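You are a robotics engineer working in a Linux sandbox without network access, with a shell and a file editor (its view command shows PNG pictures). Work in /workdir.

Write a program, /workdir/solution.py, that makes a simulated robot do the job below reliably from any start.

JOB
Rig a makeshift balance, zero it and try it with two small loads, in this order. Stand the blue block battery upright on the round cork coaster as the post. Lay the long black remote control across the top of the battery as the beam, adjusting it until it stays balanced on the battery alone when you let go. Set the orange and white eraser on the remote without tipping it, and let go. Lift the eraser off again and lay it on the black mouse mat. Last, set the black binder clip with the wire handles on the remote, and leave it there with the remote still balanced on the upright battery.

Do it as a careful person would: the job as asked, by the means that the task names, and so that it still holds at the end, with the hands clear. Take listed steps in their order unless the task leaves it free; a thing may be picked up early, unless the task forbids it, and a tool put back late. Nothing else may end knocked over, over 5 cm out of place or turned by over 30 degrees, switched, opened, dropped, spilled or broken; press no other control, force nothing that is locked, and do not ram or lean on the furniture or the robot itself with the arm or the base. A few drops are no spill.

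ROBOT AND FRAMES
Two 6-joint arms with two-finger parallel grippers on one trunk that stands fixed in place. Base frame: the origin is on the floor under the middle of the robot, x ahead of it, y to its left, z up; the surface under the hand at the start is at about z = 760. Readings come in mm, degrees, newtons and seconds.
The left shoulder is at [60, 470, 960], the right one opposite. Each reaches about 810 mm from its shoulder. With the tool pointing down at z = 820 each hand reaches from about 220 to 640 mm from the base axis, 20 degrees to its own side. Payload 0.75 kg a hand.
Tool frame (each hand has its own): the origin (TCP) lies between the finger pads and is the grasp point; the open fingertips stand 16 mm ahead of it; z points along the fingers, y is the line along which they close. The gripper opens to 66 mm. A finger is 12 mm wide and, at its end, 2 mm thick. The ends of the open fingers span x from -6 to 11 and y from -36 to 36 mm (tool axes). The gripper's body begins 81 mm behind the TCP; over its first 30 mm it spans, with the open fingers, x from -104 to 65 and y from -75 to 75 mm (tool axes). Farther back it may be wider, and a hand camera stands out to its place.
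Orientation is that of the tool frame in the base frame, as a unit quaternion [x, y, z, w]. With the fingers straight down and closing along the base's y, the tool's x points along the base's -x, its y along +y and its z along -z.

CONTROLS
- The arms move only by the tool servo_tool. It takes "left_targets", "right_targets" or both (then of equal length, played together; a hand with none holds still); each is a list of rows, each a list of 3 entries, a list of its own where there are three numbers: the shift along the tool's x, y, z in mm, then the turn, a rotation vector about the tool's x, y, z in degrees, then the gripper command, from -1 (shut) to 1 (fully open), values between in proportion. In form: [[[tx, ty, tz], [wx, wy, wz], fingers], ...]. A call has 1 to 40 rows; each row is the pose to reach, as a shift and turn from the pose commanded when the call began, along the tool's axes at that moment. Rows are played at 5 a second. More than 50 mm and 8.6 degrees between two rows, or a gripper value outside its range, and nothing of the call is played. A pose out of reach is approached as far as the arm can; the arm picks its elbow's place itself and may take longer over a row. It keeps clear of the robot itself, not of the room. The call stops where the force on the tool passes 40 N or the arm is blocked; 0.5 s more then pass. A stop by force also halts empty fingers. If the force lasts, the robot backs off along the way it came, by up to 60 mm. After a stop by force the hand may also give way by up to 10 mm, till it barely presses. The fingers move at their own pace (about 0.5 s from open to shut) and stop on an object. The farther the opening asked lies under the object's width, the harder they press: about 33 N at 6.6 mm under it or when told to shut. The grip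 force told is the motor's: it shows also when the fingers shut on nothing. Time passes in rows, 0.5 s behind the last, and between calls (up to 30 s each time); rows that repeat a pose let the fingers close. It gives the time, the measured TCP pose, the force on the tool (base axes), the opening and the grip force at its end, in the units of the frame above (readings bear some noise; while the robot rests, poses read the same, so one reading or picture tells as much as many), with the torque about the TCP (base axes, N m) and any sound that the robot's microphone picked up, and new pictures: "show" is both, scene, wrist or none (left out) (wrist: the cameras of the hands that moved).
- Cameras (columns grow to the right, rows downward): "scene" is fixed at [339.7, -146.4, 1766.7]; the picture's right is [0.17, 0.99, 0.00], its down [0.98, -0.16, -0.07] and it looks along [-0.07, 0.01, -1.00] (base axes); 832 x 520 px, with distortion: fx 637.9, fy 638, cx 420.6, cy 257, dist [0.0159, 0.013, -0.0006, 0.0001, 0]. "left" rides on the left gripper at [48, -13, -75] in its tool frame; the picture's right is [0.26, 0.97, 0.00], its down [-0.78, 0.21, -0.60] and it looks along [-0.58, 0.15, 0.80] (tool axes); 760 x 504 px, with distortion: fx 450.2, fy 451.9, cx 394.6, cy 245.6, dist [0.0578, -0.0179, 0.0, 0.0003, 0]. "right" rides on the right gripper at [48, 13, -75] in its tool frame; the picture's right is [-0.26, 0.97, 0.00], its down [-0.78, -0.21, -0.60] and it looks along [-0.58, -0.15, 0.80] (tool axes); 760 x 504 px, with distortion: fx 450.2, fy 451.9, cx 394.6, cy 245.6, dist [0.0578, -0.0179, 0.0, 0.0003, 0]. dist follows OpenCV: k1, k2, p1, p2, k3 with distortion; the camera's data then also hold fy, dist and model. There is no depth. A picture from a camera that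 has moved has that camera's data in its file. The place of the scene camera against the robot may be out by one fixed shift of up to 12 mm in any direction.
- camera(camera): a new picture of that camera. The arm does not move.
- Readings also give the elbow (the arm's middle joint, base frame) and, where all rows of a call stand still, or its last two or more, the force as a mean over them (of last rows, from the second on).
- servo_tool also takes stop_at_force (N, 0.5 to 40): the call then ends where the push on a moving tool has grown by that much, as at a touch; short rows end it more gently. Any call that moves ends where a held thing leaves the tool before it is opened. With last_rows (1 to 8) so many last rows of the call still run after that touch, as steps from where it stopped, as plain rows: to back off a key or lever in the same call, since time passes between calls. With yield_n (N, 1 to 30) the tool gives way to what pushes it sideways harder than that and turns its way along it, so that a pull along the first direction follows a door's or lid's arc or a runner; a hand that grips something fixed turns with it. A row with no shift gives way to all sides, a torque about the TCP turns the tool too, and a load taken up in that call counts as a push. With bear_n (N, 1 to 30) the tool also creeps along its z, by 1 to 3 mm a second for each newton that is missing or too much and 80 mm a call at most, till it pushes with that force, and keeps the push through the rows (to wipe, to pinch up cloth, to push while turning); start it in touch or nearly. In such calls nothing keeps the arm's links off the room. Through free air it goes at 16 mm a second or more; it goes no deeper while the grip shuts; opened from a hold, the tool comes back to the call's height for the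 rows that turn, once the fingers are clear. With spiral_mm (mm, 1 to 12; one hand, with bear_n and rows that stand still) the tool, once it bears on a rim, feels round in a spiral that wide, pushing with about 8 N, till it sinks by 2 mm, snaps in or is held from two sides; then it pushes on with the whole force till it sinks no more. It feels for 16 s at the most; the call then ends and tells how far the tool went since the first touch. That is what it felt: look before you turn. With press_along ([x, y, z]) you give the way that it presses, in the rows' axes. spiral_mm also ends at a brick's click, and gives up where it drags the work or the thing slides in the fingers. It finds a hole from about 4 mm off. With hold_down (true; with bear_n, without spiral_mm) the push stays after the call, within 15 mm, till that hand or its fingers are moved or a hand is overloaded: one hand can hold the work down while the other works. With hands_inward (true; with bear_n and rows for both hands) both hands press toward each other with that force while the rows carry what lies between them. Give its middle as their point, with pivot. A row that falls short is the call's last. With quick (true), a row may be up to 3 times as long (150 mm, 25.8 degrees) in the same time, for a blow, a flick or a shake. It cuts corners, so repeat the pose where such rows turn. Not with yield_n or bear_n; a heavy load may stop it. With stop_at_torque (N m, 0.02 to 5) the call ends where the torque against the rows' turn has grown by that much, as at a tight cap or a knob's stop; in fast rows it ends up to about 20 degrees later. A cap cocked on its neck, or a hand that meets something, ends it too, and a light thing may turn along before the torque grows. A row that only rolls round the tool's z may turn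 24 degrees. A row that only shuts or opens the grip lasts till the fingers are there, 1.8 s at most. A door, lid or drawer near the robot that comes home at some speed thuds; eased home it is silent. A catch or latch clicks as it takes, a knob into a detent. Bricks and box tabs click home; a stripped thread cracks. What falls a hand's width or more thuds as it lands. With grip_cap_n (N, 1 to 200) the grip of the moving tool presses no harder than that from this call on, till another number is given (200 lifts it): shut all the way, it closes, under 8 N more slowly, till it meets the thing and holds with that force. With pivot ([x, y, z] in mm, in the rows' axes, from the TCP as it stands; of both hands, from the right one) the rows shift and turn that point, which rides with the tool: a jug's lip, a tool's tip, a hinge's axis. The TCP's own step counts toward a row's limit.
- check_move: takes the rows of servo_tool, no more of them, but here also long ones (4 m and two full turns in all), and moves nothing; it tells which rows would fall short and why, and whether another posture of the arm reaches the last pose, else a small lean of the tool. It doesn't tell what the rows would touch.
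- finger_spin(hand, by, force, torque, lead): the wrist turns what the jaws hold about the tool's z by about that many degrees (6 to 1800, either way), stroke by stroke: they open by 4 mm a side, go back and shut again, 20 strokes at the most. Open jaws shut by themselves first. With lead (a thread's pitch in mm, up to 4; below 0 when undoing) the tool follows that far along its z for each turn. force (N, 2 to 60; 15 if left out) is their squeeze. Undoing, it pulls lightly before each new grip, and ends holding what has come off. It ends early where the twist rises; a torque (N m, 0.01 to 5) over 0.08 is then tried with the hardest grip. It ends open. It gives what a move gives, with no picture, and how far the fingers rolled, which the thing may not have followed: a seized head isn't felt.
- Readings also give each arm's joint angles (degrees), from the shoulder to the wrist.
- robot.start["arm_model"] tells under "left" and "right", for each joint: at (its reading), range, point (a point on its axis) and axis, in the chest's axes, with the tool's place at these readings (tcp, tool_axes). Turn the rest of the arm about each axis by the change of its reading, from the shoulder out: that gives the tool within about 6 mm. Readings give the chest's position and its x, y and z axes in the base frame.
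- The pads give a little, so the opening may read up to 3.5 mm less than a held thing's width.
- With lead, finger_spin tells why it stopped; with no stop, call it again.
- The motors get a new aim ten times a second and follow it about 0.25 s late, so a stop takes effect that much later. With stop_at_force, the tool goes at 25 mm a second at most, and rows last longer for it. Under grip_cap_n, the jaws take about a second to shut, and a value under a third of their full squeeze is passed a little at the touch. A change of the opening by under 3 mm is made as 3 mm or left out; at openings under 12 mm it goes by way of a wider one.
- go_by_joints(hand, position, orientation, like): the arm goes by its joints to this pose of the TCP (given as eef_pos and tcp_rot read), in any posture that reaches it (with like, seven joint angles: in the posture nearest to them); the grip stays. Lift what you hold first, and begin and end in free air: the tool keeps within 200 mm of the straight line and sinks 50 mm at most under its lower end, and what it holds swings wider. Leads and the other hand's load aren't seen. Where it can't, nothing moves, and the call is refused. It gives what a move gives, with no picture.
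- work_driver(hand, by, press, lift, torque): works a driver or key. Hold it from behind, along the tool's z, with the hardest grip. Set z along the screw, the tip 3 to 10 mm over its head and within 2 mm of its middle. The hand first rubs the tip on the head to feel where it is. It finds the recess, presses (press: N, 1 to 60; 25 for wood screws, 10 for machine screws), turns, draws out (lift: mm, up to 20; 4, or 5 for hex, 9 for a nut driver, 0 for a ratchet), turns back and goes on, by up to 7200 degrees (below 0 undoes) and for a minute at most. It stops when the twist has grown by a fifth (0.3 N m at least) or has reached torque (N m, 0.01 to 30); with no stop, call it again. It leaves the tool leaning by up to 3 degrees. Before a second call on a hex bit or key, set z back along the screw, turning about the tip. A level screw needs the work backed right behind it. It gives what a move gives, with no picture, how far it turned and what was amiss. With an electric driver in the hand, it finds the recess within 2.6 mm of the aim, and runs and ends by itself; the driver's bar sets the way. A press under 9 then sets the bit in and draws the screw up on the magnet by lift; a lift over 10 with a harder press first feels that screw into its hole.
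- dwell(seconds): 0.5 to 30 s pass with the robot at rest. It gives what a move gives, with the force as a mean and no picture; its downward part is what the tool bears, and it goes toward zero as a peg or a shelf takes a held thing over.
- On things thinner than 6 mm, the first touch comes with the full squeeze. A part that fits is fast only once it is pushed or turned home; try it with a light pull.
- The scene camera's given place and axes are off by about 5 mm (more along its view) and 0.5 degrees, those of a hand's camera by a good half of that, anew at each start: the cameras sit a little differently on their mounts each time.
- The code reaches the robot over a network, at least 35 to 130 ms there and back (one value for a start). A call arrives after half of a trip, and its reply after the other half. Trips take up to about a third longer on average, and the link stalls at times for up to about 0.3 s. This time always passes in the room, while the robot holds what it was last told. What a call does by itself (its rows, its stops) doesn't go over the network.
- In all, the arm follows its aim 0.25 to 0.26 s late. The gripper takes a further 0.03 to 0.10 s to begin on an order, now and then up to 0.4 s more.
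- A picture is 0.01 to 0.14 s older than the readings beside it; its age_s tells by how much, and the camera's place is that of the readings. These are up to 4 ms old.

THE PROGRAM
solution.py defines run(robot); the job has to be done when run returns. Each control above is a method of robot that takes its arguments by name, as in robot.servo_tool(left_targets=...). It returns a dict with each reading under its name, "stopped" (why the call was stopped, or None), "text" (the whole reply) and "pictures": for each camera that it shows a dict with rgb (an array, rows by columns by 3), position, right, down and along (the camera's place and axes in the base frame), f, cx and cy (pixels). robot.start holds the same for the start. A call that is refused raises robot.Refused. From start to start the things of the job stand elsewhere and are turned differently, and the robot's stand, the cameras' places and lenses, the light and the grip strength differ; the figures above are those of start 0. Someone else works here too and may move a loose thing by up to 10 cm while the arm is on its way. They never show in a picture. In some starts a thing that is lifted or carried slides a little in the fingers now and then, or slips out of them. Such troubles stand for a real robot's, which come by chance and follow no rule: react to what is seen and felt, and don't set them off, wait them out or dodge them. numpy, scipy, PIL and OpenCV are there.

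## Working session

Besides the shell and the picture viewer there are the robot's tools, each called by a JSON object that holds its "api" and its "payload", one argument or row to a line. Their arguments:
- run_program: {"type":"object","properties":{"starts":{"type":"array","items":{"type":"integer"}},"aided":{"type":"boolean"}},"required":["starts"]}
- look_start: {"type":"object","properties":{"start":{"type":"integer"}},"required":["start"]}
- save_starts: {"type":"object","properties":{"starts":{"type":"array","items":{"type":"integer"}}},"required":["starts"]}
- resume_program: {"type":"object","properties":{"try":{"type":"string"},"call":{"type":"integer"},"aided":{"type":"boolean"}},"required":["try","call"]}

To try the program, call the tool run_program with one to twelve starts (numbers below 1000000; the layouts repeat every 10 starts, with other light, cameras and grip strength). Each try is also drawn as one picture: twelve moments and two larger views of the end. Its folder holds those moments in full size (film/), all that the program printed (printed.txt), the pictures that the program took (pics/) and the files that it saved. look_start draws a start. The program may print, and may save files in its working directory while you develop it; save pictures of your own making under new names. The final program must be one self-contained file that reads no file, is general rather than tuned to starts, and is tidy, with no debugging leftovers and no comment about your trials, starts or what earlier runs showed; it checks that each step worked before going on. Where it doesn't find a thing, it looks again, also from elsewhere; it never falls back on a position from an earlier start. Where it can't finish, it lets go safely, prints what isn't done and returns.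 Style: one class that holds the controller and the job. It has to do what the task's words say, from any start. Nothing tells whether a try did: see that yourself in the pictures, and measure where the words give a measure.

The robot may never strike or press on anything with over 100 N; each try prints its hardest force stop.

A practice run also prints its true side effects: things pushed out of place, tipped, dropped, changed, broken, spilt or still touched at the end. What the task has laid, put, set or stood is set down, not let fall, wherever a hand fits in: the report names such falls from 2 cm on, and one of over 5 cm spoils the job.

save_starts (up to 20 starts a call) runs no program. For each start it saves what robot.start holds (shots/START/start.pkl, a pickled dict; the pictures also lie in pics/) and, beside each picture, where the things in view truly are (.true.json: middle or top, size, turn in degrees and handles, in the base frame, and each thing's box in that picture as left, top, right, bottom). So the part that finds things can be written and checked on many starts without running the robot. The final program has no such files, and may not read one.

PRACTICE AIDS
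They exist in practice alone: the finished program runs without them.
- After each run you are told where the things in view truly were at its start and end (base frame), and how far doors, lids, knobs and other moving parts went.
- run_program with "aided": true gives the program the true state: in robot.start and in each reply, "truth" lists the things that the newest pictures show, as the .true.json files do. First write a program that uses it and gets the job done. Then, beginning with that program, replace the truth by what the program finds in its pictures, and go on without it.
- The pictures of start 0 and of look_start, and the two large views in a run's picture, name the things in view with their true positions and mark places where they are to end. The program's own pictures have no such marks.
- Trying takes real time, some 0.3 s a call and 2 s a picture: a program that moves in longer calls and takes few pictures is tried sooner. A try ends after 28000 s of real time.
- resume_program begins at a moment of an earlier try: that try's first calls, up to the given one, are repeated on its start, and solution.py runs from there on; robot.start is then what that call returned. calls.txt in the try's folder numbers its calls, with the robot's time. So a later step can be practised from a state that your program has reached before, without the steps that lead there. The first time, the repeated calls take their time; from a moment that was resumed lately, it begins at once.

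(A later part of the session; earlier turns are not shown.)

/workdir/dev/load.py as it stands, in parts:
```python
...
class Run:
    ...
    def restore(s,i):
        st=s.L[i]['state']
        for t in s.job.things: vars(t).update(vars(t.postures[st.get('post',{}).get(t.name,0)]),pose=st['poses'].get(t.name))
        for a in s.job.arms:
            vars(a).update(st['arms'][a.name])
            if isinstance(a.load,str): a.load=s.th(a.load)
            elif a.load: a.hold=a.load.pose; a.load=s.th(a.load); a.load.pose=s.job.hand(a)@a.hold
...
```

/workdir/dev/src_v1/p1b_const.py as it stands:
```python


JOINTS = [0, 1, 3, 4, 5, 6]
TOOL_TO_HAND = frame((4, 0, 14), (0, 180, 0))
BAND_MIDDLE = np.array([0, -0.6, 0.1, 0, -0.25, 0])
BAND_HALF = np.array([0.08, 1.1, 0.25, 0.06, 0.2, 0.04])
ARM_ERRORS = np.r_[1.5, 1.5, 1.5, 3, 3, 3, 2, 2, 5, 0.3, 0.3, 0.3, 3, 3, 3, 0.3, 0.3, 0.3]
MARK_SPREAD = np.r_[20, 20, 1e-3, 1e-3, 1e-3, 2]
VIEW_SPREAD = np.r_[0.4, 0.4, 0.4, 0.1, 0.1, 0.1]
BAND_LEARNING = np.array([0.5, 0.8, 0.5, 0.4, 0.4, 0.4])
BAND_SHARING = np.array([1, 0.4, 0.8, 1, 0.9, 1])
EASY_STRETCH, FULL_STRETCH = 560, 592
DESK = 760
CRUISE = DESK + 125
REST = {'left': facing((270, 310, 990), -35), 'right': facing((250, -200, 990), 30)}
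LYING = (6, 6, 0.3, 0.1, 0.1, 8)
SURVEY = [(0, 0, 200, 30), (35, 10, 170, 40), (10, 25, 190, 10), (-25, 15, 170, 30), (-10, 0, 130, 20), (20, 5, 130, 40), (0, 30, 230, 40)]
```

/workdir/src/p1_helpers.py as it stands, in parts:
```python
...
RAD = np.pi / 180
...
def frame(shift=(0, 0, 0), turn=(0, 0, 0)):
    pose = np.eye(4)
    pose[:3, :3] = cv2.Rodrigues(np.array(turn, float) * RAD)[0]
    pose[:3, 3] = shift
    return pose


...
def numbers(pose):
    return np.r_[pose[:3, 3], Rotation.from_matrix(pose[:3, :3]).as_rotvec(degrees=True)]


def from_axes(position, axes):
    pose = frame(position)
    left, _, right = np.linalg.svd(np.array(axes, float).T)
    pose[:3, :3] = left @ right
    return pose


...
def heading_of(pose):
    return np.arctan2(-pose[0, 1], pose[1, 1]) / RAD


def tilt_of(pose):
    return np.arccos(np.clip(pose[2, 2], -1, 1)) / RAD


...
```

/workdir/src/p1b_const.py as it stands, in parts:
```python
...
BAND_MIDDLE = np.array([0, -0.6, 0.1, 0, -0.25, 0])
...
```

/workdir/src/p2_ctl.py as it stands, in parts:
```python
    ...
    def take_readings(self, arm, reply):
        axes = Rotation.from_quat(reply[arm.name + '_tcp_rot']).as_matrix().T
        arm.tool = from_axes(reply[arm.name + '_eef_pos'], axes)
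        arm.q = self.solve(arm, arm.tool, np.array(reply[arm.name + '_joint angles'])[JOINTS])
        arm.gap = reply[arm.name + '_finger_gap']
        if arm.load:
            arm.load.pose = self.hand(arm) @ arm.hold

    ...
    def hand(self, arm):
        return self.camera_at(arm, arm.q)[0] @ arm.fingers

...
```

```bash
cd /workdir && sed -n 14,75p runs/019_start112/trace.txt | cut -c1-170; grep -nE -B3 -A3 "eraser .*None" runs/019_start113/trace.txt | cut -c1-170
```

```text
 65   145      tight 0.90
EVENT 67 152s INJECT ('battery', 0.6, 0, 0, 0)
EVENT 68 154s SLID battery [-44.0 -17.0 -32.0] tilt 0>90 yaw -90.0>-36.0 at [448.0, -139.0, 772.0]
 69   158 clear hands
 73   172 PROGRESS 1
 75   177   spot right coaster 0.88 at [486.7 -56.8 762.6] 2 tilt 0.1 | true-est [-0.7  0.3  0.4] yaw -1 tilt 0
 78   181   spot right battery 0.24/0.82/0.39 at [ 456.1 -134.2  762.6] 54 tilt 0.0 | true-est [ -2.1   0.3 -14.6] yaw 0 tilt 90
 81   187   spot right battery 0.30/0.80/0.43 at [ 456.2 -133.2  762.8] 54 tilt 0.0 | true-est [ -3.0  -0.3 -14.8] yaw 0 tilt 90
 81   187 plan battery lean 15 heading 54>-56 strain 0 127
 84   194   measure right battery 0.65 at [ 454.5 -135.7  762.7] 54 tilt 0.0 | true-est [ -0.0  -0.2 -14.7] yaw 1 tilt 90
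 88   201   measure right battery 0.52 None
 88   201 clear hands
 92   214 PROGRESS 1
 94   220   spot right coaster 0.87 at [486.1 -56.6 762.9] 3 tilt 0.1 | true-est [-0.1  0.1  0.1] yaw -3 tilt 0
 96   223   spot right battery 0.27/0.80/0.34 at [ 456.1 -133.3  762.8] 54 tilt 0.0 | true-est [ -2.8  -0.3 -14.8] yaw 0 tilt 90
 96   223 plan battery lean 15 heading 54>-56 strain 0 127
100   232   measure right battery 0.65 at [ 454.4 -135.9  762.5] 54 tilt 0.0 | true-est [  0.2  -0.1 -14.6] yaw 1 tilt 90
107   243   measure right battery 0.52 None
107   243 clear hands
111   257 PROGRESS 1
113   263   spot right coaster 0.88 at [486.2 -56.7 762.9] -1 tilt 0.1 | true-est [-0.2  0.2  0.1] yaw 2 tilt 0
115   265   spot right battery 0.29/0.82/0.45 at [ 456.0 -133.9  762.8] 54 tilt 0.0 | true-est [ -2.3  -0.1 -14.8] yaw 0 tilt 90
115   265 plan battery lean 15 heading 54>-56 strain 0 127
119   275   measure right battery 0.65 at [ 454.3 -135.6  762.7] 54 tilt 0.0 | true-est [  0.0  -0.4 -14.7] yaw 1 tilt 90
124   283   measure right battery 0.50 None
124   283 clear hands
128   296 PROGRESS 1
130   302   spot right coaster 0.85 at [486.5 -56.6 763.0] -3 tilt 0.1 | true-est [-0.5  0.1  0.0] yaw 4 tilt 0
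132   305   spot right battery 0.28/0.84/0.30 at [ 455.7 -133.6  762.9] 54 tilt 0.0 | true-est [ -2.3  -0.5 -14.9] yaw 0 tilt 90
132   305 plan battery lean 15 heading 54>-56 strain 0 127
136   314   measure right battery 0.65 at [ 454.3 -135.9  762.6] 54 tilt 0.0 | true-est [  0.3  -0.2 -14.6] yaw 1 tilt 90
145   328   measure right battery 0.53 at [ 454.1 -135.8  762.1] 54 tilt 0.0 | true-est [  0.3  -0.5 -14.1] yaw 0 tilt 90
148   334   load battery gap 26.00 loose 0.73 at [ 453.9 -136.5  776.8] 54 tilt 0.4 | true-est [  1.1  -0.2 -14.8] yaw -0 tilt 90
148   334      tight 0.61
153   357   load battery gap 26.00 loose 0.66 at [ 477.6 -183.6  782.7] -56 tilt 0.3 | true-est [  0.9  -2.4 -13.7] yaw 0 tilt 91
153   357      tight 0.65
166   370 touch 11 steps [-0.4  2.2  3.8] > [-0.2  0.0 -1.4]
167   370   load battery gap 26.00 loose 0.65 at [ 477.4 -184.0  761.6] -56 tilt 0.7 | true-est [  0.6  -1.9 -13.6] yaw 0 tilt 90
167   370      tight 0.65
172   386   spot right battery 0.30/0.83/0.50 at [ 476.6 -188.1  762.4] 125 tilt 0.0 | true-est [  2.4  -1.0 -14.4] yaw -0 tilt 90
173   386 plan battery lean -33 heading 125>-0 strain 129 1
177   400   measure right battery 0.95 at [ 477.2 -188.9  762.2] 125 tilt 0.0 | true-est [  3.3  -1.0 -14.2] yaw -0 tilt 90
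186   414   measure right battery 0.66 at [ 477.4 -189.1  761.7] 125 tilt 0.1 | true-est [  3.6  -0.9 -13.7] yaw -0 tilt 90
189   420   load battery gap 26.00 loose 0.72 at [ 478.4 -188.8  777.7] 125 tilt 0.1 | true-est [  4.2  -1.4 -13.7] yaw -0 tilt 90
189   420      tight 0.66
EVENT 191 433s SLID battery [ 2.0  0.0  0.0] tilt 90>74 yaw -146.0>-168.0 at [470.0, -185.0, 845.0]
EVENT 192 441s SLID battery [ 2.0  1.0 -0.0] tilt 58>34 yaw -168.0>138.0 at [473.0, -187.0, 830.0]
EVENT 193 450s SLID battery [-1.0 -2.0  0.0] tilt -21>4 yaw 138.0>96.0 at [470.0, -191.0, 813.0]
EVENT 194 455s SLID battery [ 1.0 -1.0 -0.0] tilt -82>1 yaw 96.0>90.0 at [471.0, -191.0, 812.0]
195   455   load battery gap 26.00 loose 0.53 at [ 486.9 -185.0  805.7] -0 tilt 89.8 | true-est [-17.7  -2.7   8.7] yaw 0 tilt 1
195   455      tight 0.44
212   471 touch 15 steps [-0.3  0.4  3.5] > [-1.4 -0.7 -4.7]
213   471   load battery gap 26.00 loose 0.82 at [ 485.0 -184.8  780.9] 0 tilt 89.5 | true-est [-18.0  -2.5   8.7] yaw -1 tilt 1
213   471      tight 0.73
215   476 PROGRESS 1
218   486   spot right coaster 0.85 at [486.3 -56.6 762.8] 1 tilt 0.1 | true-est [-0.4  0.1  0.1] yaw -1 tilt 0
221   491   spot right battery 0.98/0.55/0.41 at [ 474.9 -188.2  763.4] 0 tilt 0.1 | true-est [ 1.3  0.5 -0.4] yaw 0 tilt 0
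221   491 plan battery lean 15 heading 0>39 strain 0 0
225   500   measure right battery 0.97 at [ 474.3 -186.5  762.9] -2 tilt 0.1 | true-est [ 1.9 -1.1  0.1] yaw 2 tilt 0
230   509   measure right battery 0.69 at [ 474.2 -185.9  762.0] -4 tilt 0.1 | true-est [ 2.1 -1.5  1.0] yaw 5 tilt 0
233   515   load battery gap 26.20 loose 0.89 at [ 474.6 -187.2  777.9] -2 tilt 0.5 | true-est [ 2.6 -0.4  1.1] yaw 2 tilt 0
233   515      tight 0.91
68-200   456 plan eraser lean 15 heading 91>34 strain 0 0
69-200   456 plan eraser lean 15 heading 91>34 strain 0 0
70-EVENT 202 465s MOVED eraser [-0.0 31.0  0.0] tilt 0>0 yaw -90.0>-90.0 at [330.0, -19.0, 769.0]
71:203   465   measure right eraser 0.18 None
72-203   465 clear hands
73-209   482   spot right remote control 0.68 at [435.9 -59.0 816.8] 124 tilt 0.0 | true-est [ 1.1  0.9  0.7] yaw 0 tilt 0
74-209   482 PROGRESS 3
```

```bash
cd /workdir/dev && cat > t_x.py <<'E'
from load import *
R=Run(sys.argv[1]); j=R.job
for i in range(int(sys.argv[2]),int(sys.argv[3])):
    d=R.L[i]
    if d['call']!='servo_tool': print(i,d['call']); continue
    R.restore(i); a=j.right if 'right_targets' in d['kw'] else j.left; j.take_readings(a,d); h=j.hand(a)
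    aim=R.L[i+1]['state']['arms'][a.name]['aim']
    print(i,len(d['kw'][a.name+'_targets']),h[:3,3].round(1),'%.0f %.0f'%(heading_of(h),tilt_of(h)),a.q.round(1),'aim-q',(aim-a.q).round(1),d[a.name+'_contact_force'],d[a.name+'_finger_gap'])
E
python3 t_x.py 019_start111 121 126; python3 t_x.py 019_start111 371 412 | cut -c1-220 | head -14;  python3 t_x.py 019_start111 562 577 | cut -c1-220
```

```text
121 camera
122 15 [ 419.70 -123.40  848.50] 134 33 [ 57.70  40.90  73.80 -34.20  77.30 -60.10] aim-q [ 0.10 -0.80 -0.00  0.20 -0.10 -0.30] [4.8, 6.2, -1.6] 25.8
123 5 [ 268.30  306.00  993.90] -35 1 [ 37.10 -16.30 116.80   2.20  78.20   5.00] aim-q [-0.00  0.60 -0.10 -0.30  0.00  0.10] [0.0, -0.1, -0.3] 66.0
124 15 [ 421.40 -119.70  787.60] 134 33 [ 57.60  47.10  74.60 -35.20  70.80 -56.40] aim-q [ 0.10 -0.70  0.40 -0.00 -0.20  0.10] [-5.2, -8.0, -1.0] 25.8
125 1 [ 421.50 -119.60  787.50] 134 33 [ 57.60  47.10  74.70 -35.10  70.60 -56.40] aim-q [ 0.10  0.30  0.30 -0.10 -0.10  0.20] [-1.5, -0.9, 1.7] 25.8
371 camera
372 10 [ 419.90 -122.90  787.50] 134 33 [ 57.70  46.90  75.30 -35.60  71.00 -55.90] aim-q [-0.00 -0.10 -1.50  0.20  0.70 -1.00] [-5.5, -9.6, -1.0] 42.5
373 5 [ 420.20 -122.10  787.50] 134 33 [ 57.70  46.90  75.30 -35.50  70.70 -56.10] aim-q [-0.00 -0.10 -1.50  0.20  0.90 -1.00] [-4.3, -7.8, 0.5] 42.5
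374 8 [ 419.60 -123.00  772.00] 134 33 [ 57.70  48.70  75.10 -35.80  69.80 -55.20] aim-q [-0.00 -0.30 -1.30  0.30  0.50 -0.90] [-2.9, -6.4, -0.7] 42.5
375 5 [ 420.20 -120.10  771.60] 134 33 [ 57.70  48.80  74.90 -35.60  69.30 -55.00] aim-q [-0.10 -0.40 -1.10  0.10  0.80 -1.20] [6.8, 12.3, -3.5] 42.5
376 5 [ 420.20 -120.40  768.10] 135 33 [ 57.70  49.00  75.20 -35.80  68.70 -55.20] aim-q [-0.00 -0.20 -1.30  0.20  1.00 -0.80] [1.5, 2.6, -2.0] 42.5
377 camera
378 7 [ 420.20 -120.30  768.40] 135 33 [ 57.70  49.10  75.00 -35.80  68.90 -55.10] aim-q [-0.10 -0.20 -1.20  0.10  0.90 -0.90] [0.9, 1.6, 0.0] 25.8
379 10 [ 420.40 -120.60  783.30] 135 33 [ 57.70  47.30  75.30 -35.40  70.00 -56.00] aim-q [-0.00 -0.50 -1.40  0.30  1.30 -1.20] [7.3, 13.4, -3.9] 25.8
380 camera
381 15 [ 419.60 -122.60  847.20] 135 33 [ 57.70  40.60  74.50 -34.20  76.30 -61.00] aim-q [ 0.00 -0.30 -2.00  0.30  1.50 -0.80] [-4.4, -7.4, -3.7] 25.8
382 5 [ 269.10  306.90  992.80] -35 1 [ 36.90 -16.20 117.00   2.20  78.00   4.80] aim-q [ 0.20  0.50 -0.30 -0.30  0.20  0.20] [0.0, 0.4, 0.4] 66.0
383 14 [ 420.40 -120.20  787.10] 135 33 [ 57.70  47.00  74.90 -35.20  70.70 -56.70] aim-q [ 0.10 -0.30 -1.10  0.00  0.80 -0.60] [2.7, 4.5, -1.5] 25.8
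384 1 [ 419.70 -121.00  785.40] 135 33 [ 57.70  46.90  75.50 -35.40  70.20 -56.20] aim-q [ 0.00  0.70 -1.60  0.30  1.30 -1.00] [4.1, 6.8, 2.2] 25.8
562 camera
563 6 [ 349.60 -172.70  875.80] 44 3 [ 45.50  16.40 101.60  -0.50  58.90   6.70] aim-q [ 0.10  0.30 -2.90 -0.30  2.30  0.20] [2.5, 3.5, -4.8] 42.5
564 34 [ 402.40 -116.20  880.20] -46 15 [ 51.60  32.00  76.30 -15.70  74.00 107.40] aim-q [ 0.10  1.00 -3.20 -0.20  2.20 -0.50] [-5.4, -7.8, -3.3] 42.5
565 10 [ 403.60 -114.40  792.60] -46 15 [ 51.50  39.70  80.80 -17.20  62.40 111.00] aim-q [ 0.10  0.40 -2.30  0.00  2.10 -0.70] [6.7, 9.3, 0.5] 42.5
566 camera
567 9 [ 416.00 -125.10  784.70] -46 15 [ 49.70  40.20  81.50 -17.70  60.40 109.10] aim-q [ 0.00  0.50 -1.90  0.00  1.60 -0.80] [1.2, 3.1, 1.7] 42.5
568 5 [ 415.80 -126.00  783.20] -46 15 [ 49.60  40.10  81.90 -17.60  59.90 109.00] aim-q [ 0.10  0.60 -2.20 -0.00  2.00 -0.90] [-2.4, -3.1, -0.5] 42.5
569 6 [ 414.60 -127.30  781.60] -45 15 [ 49.60  40.20  82.20 -17.60  59.90 108.60] aim-q [ 0.10  0.50 -2.50 -0.10  2.10 -0.50] [-1.7, -2.4, -0.3] 42.5
570 7 [ 414.50 -126.70  780.50] -45 15 [ 49.60  40.20  82.30 -17.60  59.50 108.60] aim-q [ 0.10  0.50 -2.60 -0.10  2.50 -0.40] [-2.2, -2.9, -1.0] 42.5
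571 7 [ 415.00 -127.00  782.20] -46 15 [ 49.60  40.10  82.10 -17.70  59.90 109.10] aim-q [ 0.10  0.60 -2.40  0.00  2.00 -0.90] [-5.8, -7.6, -1.0] 42.5
572 6 [ 413.90 -127.80  780.80] -45 15 [ 49.60  40.20  82.30 -17.60  59.90 108.90] aim-q [ 0.10  0.50 -2.60 -0.00  2.10 -0.70] [-4.3, -5.6, -1.6] 42.5
573 7 [ 413.20 -129.10  778.60] -45 15 [ 49.60  40.20  82.90 -17.80  59.40 109.10] aim-q [ 0.10  0.50 -3.20  0.20  2.60 -1.00] [-6.3, -8.8, -1.9] 42.5
574 5 [ 269.10  306.90  992.80] -35 1 [ 36.90 -16.20 117.00   2.20  78.00   4.80] aim-q [ 0.20  0.50 -0.30 -0.30  0.20  0.20] [0.4, -0.3, 0.2] 66.0
575 14 [ 408.60 -134.20  827.20] -45 15 [ 49.80  34.90  82.20 -16.90  66.10 106.70] aim-q [ 0.00  0.10 -3.00  0.30  2.10 -1.10] [-2.1, -2.2, -4.5] 39.4
576 9 [ 404.10 -138.80  876.80] -45 15 [ 49.90  30.20  80.20 -16.10  73.10 104.30] aim-q [ 0.10  0.60 -3.30  0.10  2.20 -1.00] [-0.8, -1.3, -2.3] 66.0
```

View /workdir/runs/019_start111/film.png

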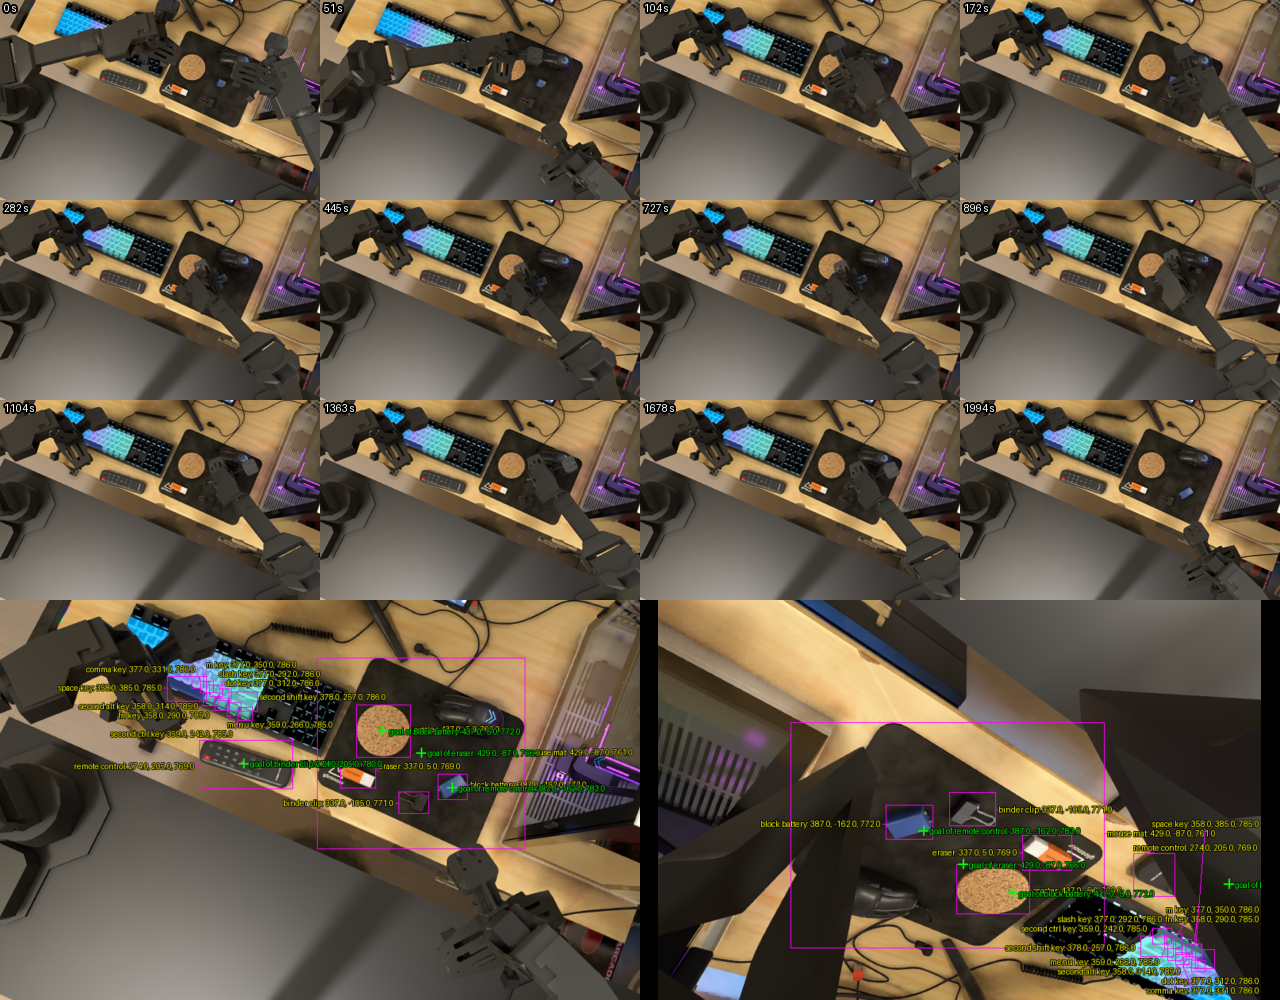

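```bash
cd /workdir/dev && cat > t_drift.py <<'E'
from load import *
R=Run(sys.argv[1]); j=R.job; step=int(sys.argv[4]) if len(sys.argv)>4 else 1; name=sys.argv[5] if len(sys.argv)>5 else 'right'; n=0
for i in range(int(sys.argv[2]),min(int(sys.argv[3]),len(R.L)-1)):
    d=R.L[i]
    if d['call']!='servo_tool' or name+'_targets' not in d['kw']: continue
    n+=1
    if n%step: continue
    R.restore(i); a=getattr(j,name); j.take_readings(a,d); h=j.hand(a)
    st=R.L[i+1]['state']['arms'][a.name]
    print(i,len(d['kw'][a.name+'_targets']),h[:3,3].round(0),'%.0f %.0f'%(heading_of(h),tilt_of(h)),'aim-q',' '.join('%5.1f'%x for x in st['aim']-a.q),'| cmd-tool',' '.join('%5.1f'%x for x in (st['command']-a.tool)[:3,3]))
E
python3 t_drift.py 019_start111 20 580 9 | cut -c1-150; echo;  python3 t_drift.py 016_start111 20 300 14 | cut -c1-150
```

```text
40 5 [393.00 -99.00 883.00] 71 5 aim-q   0.0  -1.0   0.5   0.2  -0.5  -0.0 | cmd-tool  -0.6   0.7   6.0
53 10 [ 407.00 -127.00  819.00] 0 15 aim-q   0.0  -0.4   0.2   0.0  -0.2   0.1 | cmd-tool  -0.0   0.3   2.7
64 7 [415.00 -97.00 825.00] 9 50 aim-q   0.1  -0.6   0.2   0.6  -0.4  -0.7 | cmd-tool  -1.8   1.1   2.8
77 10 [ 400.00 -100.00  789.00] 9 15 aim-q  -0.2  -0.4  -0.0   0.5  -0.2  -0.4 | cmd-tool   0.9   1.1   3.2
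88 14 [ 422.00 -118.00  789.00] -46 15 aim-q   0.1  -0.8   0.5   0.0  -0.3   0.0 | cmd-tool  -0.8   0.9   4.7
98 1 [ 420.00 -119.00  770.00] -46 15 aim-q   0.1   0.6  -0.0   0.0   0.2  -0.2 | cmd-tool  -2.1  -1.6  -5.4
108 34 [ 358.00 -157.00  882.00] 44 5 aim-q   0.0  -0.4  -0.1   0.0   0.2  -0.1 | cmd-tool  -0.2   0.3   3.1
122 15 [ 420.00 -123.00  848.00] 134 33 aim-q   0.1  -0.8  -0.0   0.2  -0.1  -0.3 | cmd-tool   0.2   2.2   6.8
132 1 [ 420.00 -122.00  781.00] 134 33 aim-q   0.0   0.3   0.2   0.1  -0.1  -0.0 | cmd-tool  -1.6  -1.0  -3.6
141 1 [ 419.00 -124.00  773.00] 134 33 aim-q   0.1   0.6   0.1   0.1   0.1  -0.4 | cmd-tool  -2.2  -1.9  -5.3
150 7 [ 418.00 -125.00  769.00] 134 34 aim-q  -0.0  -0.1   0.1   0.3   0.1  -0.4 | cmd-tool  -0.9  -0.4   0.3
161 11 [ 404.00 -112.00  799.00] -46 15 aim-q   0.0  -0.2  -0.3   0.1   0.2  -0.0 | cmd-tool   0.8   1.2   3.3
174 6 [ 421.00 -118.00  774.00] -46 15 aim-q   0.0  -0.5   0.1   0.1  -0.0  -0.2 | cmd-tool   0.7   1.2   4.4
183 1 [ 420.00 -118.00  769.00] -46 15 aim-q  -0.0   0.9  -0.1   0.2   0.3  -0.5 | cmd-tool  -2.3  -2.4  -7.4
195 2 [ 431.00 -134.00  882.00] 134 33 aim-q  -0.0  -0.8  -0.5   0.1   0.4  -0.4 | cmd-tool   0.9   1.5   8.7
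208 15 [ 421.00 -121.00  787.00] 135 33 aim-q   0.0  -0.5  -0.1  -0.2  -0.1  -0.0 | cmd-tool   1.3   1.7   4.9
217 1 [ 420.00 -122.00  780.00] 135 34 aim-q  -0.0   0.5  -0.0   0.3   0.1  -0.7 | cmd-tool  -1.5  -1.7  -4.5
226 1 [ 418.00 -126.00  770.00] 135 34 aim-q   0.0   0.6  -0.5   0.2   0.7  -0.5 | cmd-tool  -1.0  -0.9  -3.0
235 14 [ 417.00 -128.00  859.00] 135 34 aim-q  -0.1  -0.4  -0.7   0.3   0.6  -0.6 | cmd-tool   0.8   1.4   6.4
247 9 [ 417.00 -122.00  774.00] -46 15 aim-q  -0.2  -0.1  -0.5   0.2   0.3  -0.4 | cmd-tool   2.5   1.0   3.6
258 15 [ 422.00 -119.00  788.00] -46 15 aim-q   0.1  -0.6  -0.2  -0.0   0.3  -0.4 | cmd-tool   0.4   1.9   6.2
268 1 [ 420.00 -118.00  771.00] -46 15 aim-q   0.1   0.9  -0.8   0.0   0.9  -0.4 | cmd-tool  -0.9  -0.4  -4.2
278 11 [ 416.00 -122.00  885.00] -45 15 aim-q   0.1  -0.1  -1.2   0.0   0.7  -0.4 | cmd-tool   2.0   3.1   7.3
291 10 [ 418.00 -122.00  784.00] 134 33 aim-q   0.1  -0.7  -0.8   0.0   0.7  -0.5 | cmd-tool   2.0   3.8   9.5
302 1 [ 419.00 -121.00  783.00] 135 33 aim-q  -0.0   0.6  -0.7   0.2   0.6  -0.8 | cmd-tool  -0.1   0.3  -2.1
311 1 [ 417.00 -124.00  773.00] 135 33 aim-q   0.0   0.7  -1.1   0.2   0.9  -0.9 | cmd-tool   0.3   0.8  -1.3
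320 2 [ 416.00 -125.00  769.00] 135 34 aim-q  -0.1   0.0  -0.7   0.4   0.5  -0.9 | cmd-tool   0.7   1.5   2.3
331 34 [ 402.00 -114.00  885.00] -46 15 aim-q   0.1   0.3  -1.8  -0.1   1.2  -0.2 | cmd-tool   2.4   3.8   6.3
343 14 [ 420.00 -120.00  789.00] -46 15 aim-q   0.1  -0.0  -1.5   0.0   0.9  -0.5 | cmd-tool   3.3   4.6   6.8
353 1 [ 420.00 -118.00  769.00] -46 15 aim-q   0.1   0.8  -1.0  -0.0   1.1  -0.5 | cmd-tool   0.2   0.2  -1.9
363 13 [ 419.00 -120.00  797.00] -46 15 aim-q   0.0  -0.4  -1.5   0.2   1.2  -0.6 | cmd-tool   3.1   4.4  10.5
375 5 [ 420.00 -120.00  772.00] 134 33 aim-q  -0.1  -0.4  -1.1   0.1   0.8  -1.2 | cmd-tool   3.1   3.4   8.5
387 1 [ 419.00 -122.00  784.00] 135 33 aim-q   0.0   0.8  -1.4   0.2   0.9  -1.0 | cmd-tool   1.1   2.6  -0.7
396 1 [ 417.00 -124.00  775.00] 134 33 aim-q   0.0   0.7  -1.3  -0.0   0.9  -1.0 | cmd-tool   1.6   1.7  -0.3
405 1 [ 416.00 -126.00  769.00] 135 33 aim-q   0.0   1.1  -1.4   0.2   1.1  -1.2 | cmd-tool   0.3   0.4  -3.3
414 39 [ 168.00 -232.00  992.00] 51 1 aim-q  -0.3   1.4  -1.9   0.1   1.4  -0.5 | cmd-tool   2.9   4.0   3.4
426 6 [ 415.00 -125.00  767.00] -46 15 aim-q   0.1   0.3  -1.6   0.0   1.6  -0.5 | cmd-tool   2.1   2.7   4.8
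435 5 [ 415.00 -123.00  766.00] -46 15 aim-q   0.1  -0.1  -1.6   0.1   1.6  -0.6 | cmd-tool   3.0   3.9   7.8
446 14 [ 417.00 -121.00  782.00] -45 15 aim-q   0.1   0.1  -2.1  -0.1   1.5  -0.2 | cmd-tool   5.2   5.2   9.0
456 5 [ 419.00 -120.00  773.00] -46 15 aim-q   0.1  -0.3  -1.6  -0.0   1.3  -0.6 | cmd-tool   4.0   4.5  10.0
465 1 [ 420.00 -119.00  766.00] -45 15 aim-q   0.1   1.1  -1.8   0.1   1.7  -0.3 | cmd-tool   0.9   1.4  -1.9
475 33 [ 357.00 -158.00  878.00] 45 5 aim-q   0.2   0.5  -2.1  -0.4   1.9   0.2 | cmd-tool   2.9   3.9   6.1
487 6 [ 420.00 -122.00  785.00] 135 33 aim-q   0.0  -0.3  -1.7   0.2   1.3  -1.2 | cmd-tool   3.4   4.8  10.0
496 6 [ 418.00 -124.00  784.00] 134 33 aim-q  -0.1  -0.1  -2.1   0.1   1.3  -1.4 | cmd-tool   5.4   5.6  10.5
505 6 [ 421.00 -123.00  770.00] 134 33 aim-q   0.0  -0.3  -1.6   0.2   1.4  -1.2 | cmd-tool   3.4   4.5  10.0
514 5 [ 420.00 -123.00  768.00] 135 33 aim-q  -0.1   0.4  -2.0   0.4   1.3  -1.1 | cmd-tool   3.2   4.1   4.8
523 5 [ 420.00 -122.00  768.00] 134 33 aim-q  -0.2   0.9  -1.7   0.6   1.2  -1.3 | cmd-tool   1.9   1.8  -0.4
535 1 [ 419.00 -125.00  781.00] 134 33 aim-q   0.0   1.0  -2.2   0.1   1.4  -1.2 | cmd-tool   2.9   3.8   1.0
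544 1 [ 419.00 -126.00  774.00] 134 33 aim-q   0.0   1.1  -2.1   0.2   1.7  -1.5 | cmd-tool   1.7   2.2  -0.3
553 2 [ 418.00 -128.00  768.00] 134 33 aim-q  -0.0   0.4  -1.8   0.4   1.3  -1.5 | cmd-tool   2.6   3.9   4.6
564 34 [ 402.00 -116.00  880.00] -46 15 aim-q   0.1   1.0  -3.2  -0.2   2.2  -0.5 | cmd-tool   4.7   5.7   7.7
575 14 [ 409.00 -134.00  827.00] -45 15 aim-q   0.0   0.1  -3.0   0.3   2.1  -1.1 | cmd-tool   5.8   7.1  12.8

47 5 [ 357.00 -145.00  873.00] 28 5 aim-q  -0.0  -0.3   0.2   0.2   0.1  -0.1 | cmd-tool  -1.0  -0.9   1.3
66 1 [429.00  -6.00 798.00] 38 15 aim-q   0.1   0.3  -0.2   0.1   0.0   0.2 | cmd-tool  -0.7   0.5  -2.3
81 5 [378.00 -48.00 881.00] 51 6 aim-q   0.1  -0.4   0.1   0.4  -0.1  -0.2 | cmd-tool  -1.2   1.7   3.6
142 6 [ 328.00    2.00  768.00] 90 15 aim-q   0.1  -0.3  -0.0   0.4  -0.2  -0.0 | cmd-tool  -1.0   2.7   3.1
159 1 [432.00  -5.00 839.00] 37 15 aim-q   0.0   0.7  -0.4   0.1   0.4   0.1 | cmd-tool  -1.2  -0.2  -5.6
176 5 [371.00 -53.00 958.00] 51 5 aim-q  -0.1  -0.2  -0.1   0.3  -0.3   0.0 | cmd-tool   0.9   0.8   2.6
195 8 [ 420.00 -118.00  778.00] 45 15 aim-q   0.1  -0.3   0.2  -0.1  -0.1   0.5 | cmd-tool  -0.6   0.7   1.8
209 1 [ 420.00 -119.00  767.00] 44 15 aim-q   0.1   1.2   0.2   0.1   0.1  -0.1 | cmd-tool  -4.7  -2.7 -11.2
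228 6 [ 329.00 -122.00  770.00] 90 18 aim-q   0.1  -0.1   0.2   0.4  -0.2  -0.0 | cmd-tool  -1.3   0.6   0.2
245 1 [427.00  -8.00 840.00] 37 13 aim-q   0.1   0.6  -0.4  -0.1   0.4   0.4 | cmd-tool  -1.0   0.2  -4.5
```

```bash
cd /workdir/dev && cat > t_drift2.py <<'E'
from load import *
R=Run(sys.argv[1]); j=R.job; name='right'; step=int(sys.argv[2]); n=0
def tool(d): return from_axes(d[name+'_eef_pos'],Rotation.from_quat(d[name+'_tcp_rot']).as_matrix().T)
meas=tool(R.L[0]); C={k:meas.copy() for k in ('cmd','meas','measT')}
for i,d in enumerate(R.L):
    if d['call']!='servo_tool': continue
    if name+'_targets' in d['kw']:
        t,w,_=d['kw'][name+'_targets'][-1]
        C['cmd']=C['cmd']@frame(t,w)
        c=C['meas']; c[:3,3]+=meas[:3,:3]@t; c[:3,:3]=frame(turn=meas[:3,:3]@w)[:3,:3]@c[:3,:3]
        c=C['measT']; c[:3,3]+=meas[:3,:3]@t; c[:3,:3]=c[:3,:3]@frame(turn=w)[:3,:3]
        n+=1
        if n%step==0 and len(d['kw'][name+'_targets'])>3:
            m=tool(d); print(i,' | '.join(k+' '+' '.join('%5.1f'%x for x in np.r_[(c-m)[:3,3],numbers(c@inv(m))[3:]]) for k,c in C.items()))
    meas=tool(d)
E
python3 t_drift2.py 019_start111 17
```

```text
49 cmd   0.5   0.8   6.1   0.7  -0.3  -0.0 | meas   0.5   1.2  12.7   0.6  -0.4  -0.1 | measT   0.5   1.2  12.7   0.7  -0.3  -0.0
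71 cmd  -0.5   0.4   0.5   0.1   0.1  -0.0 | meas  -0.2   2.7  11.9   0.1  -0.1   0.1 | measT  -0.2   2.7  11.9   0.1   0.1  -0.0
113 cmd  -0.1   0.6   3.6   0.4  -0.1   0.2 | meas  -0.7   2.1  15.2   0.6   0.4   0.4 | measT  -0.7   2.1  15.2   0.4  -0.1   0.2
151 cmd  -0.8   1.3   4.8   0.5   0.1   0.2 | meas  -1.6   2.5  16.3   0.7   0.6   0.4 | measT  -1.6   2.5  16.3   0.5   0.1   0.2
174 cmd   0.7   1.2   4.4   0.4  -0.2   0.2 | meas   0.9   6.4  22.2  -0.5  -0.0  -0.1 | measT   0.9   6.4  22.2   0.4  -0.2   0.2
194 cmd   1.0   1.9  14.1   1.1  -1.1   0.6 | meas   1.4   8.0  32.2   1.3  -1.2   0.7 | measT   1.4   8.0  32.2   1.1  -1.1   0.6
252 cmd   1.1   1.5   3.8   0.0  -0.1  -0.1 | meas   1.2   9.6  27.2  -1.1   0.7  -0.7 | measT   1.2   9.6  27.2   0.0  -0.1  -0.1
332 cmd   0.8   2.8   5.1  -0.0  -0.2   0.4 | meas   2.2  13.4  35.8  -1.2   1.4  -0.6 | measT   2.2  13.4  35.8  -0.0  -0.2   0.4
374 cmd   3.3   5.5   7.6   0.7  -0.2   0.4 | meas   4.2  15.7  39.3   1.1  -1.8   0.6 | measT   4.2  15.7  39.3   0.7  -0.2   0.4
411 cmd   3.1   4.0   9.8   0.1  -0.1   0.1 | meas   3.6  13.6  41.4   0.6  -1.7   0.3 | measT   3.6  13.6  41.4   0.1  -0.1   0.1
431 cmd   3.2   3.8   7.1  -0.1  -0.2   0.4 | meas   5.0  14.9  44.4  -0.6   1.8  -1.0 | measT   5.0  14.9  44.4  -0.1  -0.2   0.4
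451 cmd   4.1   4.7  10.5   0.2  -0.4   0.3 | meas   5.6  15.0  47.7  -0.4   1.7  -1.1 | measT   5.6  15.0  47.7   0.2  -0.4   0.3
489 cmd   3.9   6.0   9.1   0.3  -0.3   0.4 | meas   5.0  16.2  46.8   1.0  -2.3   0.5 | measT   5.0  16.2  46.8   0.3  -0.3   0.4
506 cmd   3.4   5.1  10.0   0.2  -0.3   0.0 | meas   4.4  15.3  47.7   0.8  -2.3   0.2 | measT   4.4  15.3  47.7   0.2  -0.3   0.0
523 cmd   1.9   1.8  -0.4  -0.5   0.6   0.0 | meas   2.9  12.0  37.2   0.2  -1.4   0.2 | measT   2.9  12.0  37.2  -0.5   0.6   0.0
561 cmd   4.4   4.4  11.1  -0.0  -0.4   0.1 | meas   7.6  15.9  55.1  -2.4  -0.7  -1.2 | measT   7.6  15.9  55.1  -0.0  -0.4   0.1
583 cmd   5.1   6.2  11.2  -0.1  -0.3  -0.1 | meas  10.2  20.8  61.5  -2.7  -0.4  -1.5 | measT  10.2  20.8  61.5  -0.1  -0.3  -0.1
604 cmd   6.2   6.8  10.8   0.1  -0.3   0.1 | meas  13.2  26.2  68.7  -2.8   0.3  -1.4 | measT  13.2  26.2  68.7   0.1  -0.3   0.1
626 cmd   5.8   6.1  10.8   0.1  -0.4   0.3 | meas  15.4  28.4  74.8   1.0   2.5  -1.4 | measT  15.4  28.4  74.8   0.1  -0.4   0.3
643 cmd   4.7   5.6   9.2   0.0  -0.1  -0.0 | meas  14.2  27.8  73.2   0.8   2.8  -1.7 | measT  14.2  27.8  73.2   0.0  -0.1  -0.0
660 cmd   4.3   3.7   5.8  -0.3  -0.1  -0.3 | meas  13.7  25.9  69.7   0.5   2.8  -2.0 | measT  13.7  25.9  69.7  -0.3  -0.1  -0.3
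680 cmd   5.4   6.1  10.2  -0.1  -0.4  -0.0 | meas  14.9  28.1  74.1   0.8   2.5  -1.7 | measT  14.9  28.1  74.1  -0.1  -0.4  -0.0
697 cmd   3.8   3.7   8.4  -0.4  -0.1   0.2 | meas  13.2  25.7  72.3   0.5   2.8  -1.5 | measT  13.2  25.7  72.3  -0.4  -0.1   0.2
717 cmd   4.2   6.5   8.6  -0.1  -0.1   0.1 | meas  13.6  28.6  72.8  -2.8   0.9  -1.4 | measT  13.6  28.6  72.8  -0.1  -0.1   0.1
735 cmd   3.9   4.7   8.4  -0.2  -0.3   0.4 | meas  12.8  26.8  72.6  -0.6  -3.4   0.0 | measT  12.8  26.8  72.6  -0.2  -0.3   0.4
752 cmd   3.6   4.5   3.4  -0.5   0.2   0.4 | meas  12.5  26.7  67.6  -0.9  -3.0   0.0 | measT  12.5  26.7  67.6  -0.5   0.2   0.4
771 cmd   5.6   5.7  15.1   0.6  -0.4   0.1 | meas  14.4  27.7  79.3   0.1  -3.6  -0.1 | measT  14.4  27.7  79.3   0.6  -0.4   0.1
808 cmd   5.2   6.3   5.2  -0.5   0.1   0.1 | meas  14.2  31.4  74.9   0.2   3.5  -1.9 | measT  14.2  31.4  74.9  -0.5   0.1   0.1
831 cmd   4.2   4.7   7.8  -1.0   0.7   0.5 | meas  17.3  34.9  85.5  -4.5   1.8  -1.2 | measT  17.3  34.9  85.5  -1.0   0.7   0.5
855 cmd   6.4   4.8   6.7  -0.5   0.2   0.2 | meas  23.8  39.9  95.2   1.3   3.6  -1.7 | measT  23.8  39.9  95.2  -0.5   0.2   0.2
879 cmd   7.1   7.7  13.7   0.1  -0.4   0.2 | meas  30.6  46.9 115.3  -1.9   2.7  -1.4 | measT  30.6  46.9 115.3   0.1  -0.4   0.2
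903 cmd   5.9   5.1  12.8  -0.1  -0.5  -0.2 | meas  34.0  50.3 125.0  -1.7   3.1  -1.9 | measT  34.0  50.3 125.0  -0.1  -0.5  -0.2
927 cmd   6.9   7.0  11.8   0.1  -0.2   0.3 | meas  38.2  55.4 128.4   2.5   2.8  -1.2 | measT  38.2  55.4 128.4   0.1  -0.2   0.3
947 cmd   6.4   6.8   8.4  -0.4  -0.2   0.3 | meas  39.5  57.1 130.0   2.3   3.2  -1.2 | measT  39.5  57.1 130.0  -0.4  -0.2   0.3
```

```bash
cd /workdir/dev && sed -n '/def strain/,/def plan/p' src_v2/p3_move.py; grep -n "SURVEY = " -A2 src_v2/p1b_const.py; cat > t_wr.py <<'E'
from load import *
for run in sys.argv[1:]:
    R=Run(run); o=run
    for name in ('left','right'):
        Q=np.array([d[name+'_joint angles'] for d in R.L if name+'_joint angles' in d]); s=np.degrees(np.arcsin(np.sin(Q[:,5]*RAD)*np.cos(Q[:,4]*RAD)))
        M=np.array([(d['state']['arms'][name]['lead'][1]+d['state']['arms'][name]['lead'][-1])/2-BAND_MIDDLE for d in R.L if 'state' in d])
        u=np.sort(np.unique(s.round(0)))[:5]
        o+='\n   %s low %s maxbend %.0f dev min %s max %s'%(name,u,Q[:,5].max(),M.min(0).round(1),M.max(0).round(1))
    print(o)
E
python3 t_wr.py 016_start11{1,2,3,4,7,8} 019_start11{1,2,3} | sed 's/0 / /g'
```

```text
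    def strain(self, arm, hand, load=None):
        """Zero for an easy pose of the hand. It grows with a long reach, a twist and things in the way."""
        balls = hand_balls(load.size[1] + 14 if load else 66)
        centres, radii = place(hand, balls[:, :3]), balls[:, 3]
        forearm = np.linspace(self.wrist(arm, hand), arm.shoulder, 20)
        margins = [EASY_STRETCH - self.stretch(arm, hand),
                   90 - abs(wrap(heading_of(hand) - self.outward(arm, hand[:3, 3]))),
                   distances(forearm, self.mat.pose, COMPUTER).min() - 55,
                   min(distances(centres, self.mat.pose, COMPUTER) - radii) - 20]
        margins += [3 * min(distances(centres, thing.pose, thing.box) - radii)
                    for thing in self.things[2:] if thing is not load]
        return (np.minimum(margins, 0) ** 2).sum()

    def vantage(self, arm, point, heading, lean, distance):
        """An easy pose of the hand, near this heading and lean, from which a point shows between the fingertips."""
        back = frame(distance * unit(inv(arm.fingers)[:3, 3]))
        choices = [(facing(point, heading + swing, lean + more) @ back, abs(swing) + more)
                   for swing, more in product(range(-60, 61, 15), range(0, 46 - lean, 5))]
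        return min(choices, key=lambda choice: self.strain(arm, choice[0]) + choice[1])[0]

    def plan(self, arm, thing, targets):
33:SURVEY = [(0, 0, 200, 30), (35, 10, 170, 40), (10, 25, 190, 10), (-25, 15, 170, 30),
34-          (-10, 0, 130, 20), (20, 5, 130, 40), (0, 30, 230, 40)]
35-
016_start111
   left low [ 18.0  19.0  20.0  22.0  23.00] maxbend 96 dev min [-0.1 -0.5 -0.2 -0.2 -0.3 -0.40] max [ 0.2  0.9  0.4  0.3  0.2  0.30]
   right low [ 18.0  19.0  20.0  21.0  28.00] maxbend 85 dev min [-0.2 -0.4 -0.4 -0.0 -0.2 -0.50] max [ 0.2  0.7  0.2  0.8  0.5  0.40]
016_start112
   left low [ 1.0  2.0  3.0  4.0  5.00] maxbend 99 dev min [-0.1 -0.5 -0.5 -0.4 -0.3 -0.40] max [ 0.3  0.9  0.3  0.4  0.4  0.50]
   right low [ 20.0  21.0  25.0  35.0  36.00] maxbend 88 dev min [-0.3 -0.5 -0.3 -0.0 -0.3 -0.30] max [ 0.2  0.5  0.5  0.6  0.3  0.30]
016_start113
   left low [  7.0   8.0  10.0  11.0  20.00] maxbend 94 dev min [-0.2 -0.4 -0.5 -0.3 -0.2 -0.40] max [ 0.1  0.9  0.2  0.4  0.3  0.40]
   right low [ 18.0  22.0  30.0  31.0  32.00] maxbend 84 dev min [-0.2 -0.5 -0.2  0.0 -0.3 -0.60] max [ 0.1  0.5  0.5  1.0  0.3  0.00]
016_start114
   left low [ 20.0  21.0  22.0  24.0  26.00] maxbend 92 dev min [-0.1 -0.4 -0.3 -0.3 -0.2 -0.40] max [ 0.1  1.0  0.2  0.2  0.2  0.30]
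   right low [ 18.0  20.0  24.0  30.0  32.00] maxbend 91 dev min [-0.1 -0.8 -0.2 -0.2 -0.3 -0.60] max [ 0.1  0.6  0.6  0.5  0.4  0.20]
016_start117
   left low [ 17.0  18.0  20.0  21.0  22.00] maxbend 101 dev min [-0.2 -0.4 -0.5 -0.4 -0.1 -0.20] max [ 0.2  0.9 -0.0  0.1  0.3  0.30]
   right low [ 20.0  24.0  25.0  26.0  27.00] maxbend 88 dev min [-0.2 -0.5 -0.3 -0.2 -0.1 -0.40] max [ 0.1  0.7  0.2  0.4  0.4  0.30]
016_start118
   left low [ 13.0  14.0  15.0  16.0  17.00] maxbend 103 dev min [-0.2 -0.3 -0.3 -0.8 -0.1 -0.20] max [ 0.3  0.9  0.1  0.0  0.4  0.50]
   right low [ 19.0  20.0  21.0  22.0  25.00] maxbend 9 dev min [-0.1 -1.0 -0.2 -0.6 -0.3 -0.40] max [ 0.2  0.5  1.0  0.3  0.3  0.60]
019_start111
   left low [ 24.0  32.0  33.0  61.0  64.00] maxbend 96 dev min [-0.1 -0.3 -0.2 -0.2 -0.1 -0.20] max [ 0.1  0.7  0.3  0.1  0.2  0.10]
   right low [  3.0  11.0  20.0  31.0  38.00] maxbend 85 dev min [-0.4 -0.3 -1.2 -0.4 -0.0 -1.00] max [ 0.2  2.1  0.3  0.6  1.2  0.20]
019_start112
   left low [  2.0   3.0   5.0   7.0  15.00] maxbend 99 dev min [-0.1 -0.4 -0.4 -0.3 -0.2 -0.10] max [ 0.2  0.9  0.2  0.2  0.3  0.30]
   right low [-10.0  -9.0  -8.0  -7.0   2.00] maxbend 88 dev min [-0.3 -1.1 -0.3 -0.2 -0.7 -0.40] max [ 0.2  0.6  1.2  0.7  0.4  0.40]
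019_start113
   left low [  7.0   8.0  10.0  11.0  21.00] maxbend 94 dev min [-0.1 -0.5 -0.5 -0.8 -0.2 -0.30] max [ 0.2  1.0  0.4  0.4  0.4  1.00]
   right low [ 17.0  18.0  22.0  30.0  31.00] maxbend 84 dev min [-0.3 -0.7 -0.3  0.0 -0.3 -0.90] max [ 0.1  0.6  0.4  0.9  0.2  0.00]
```

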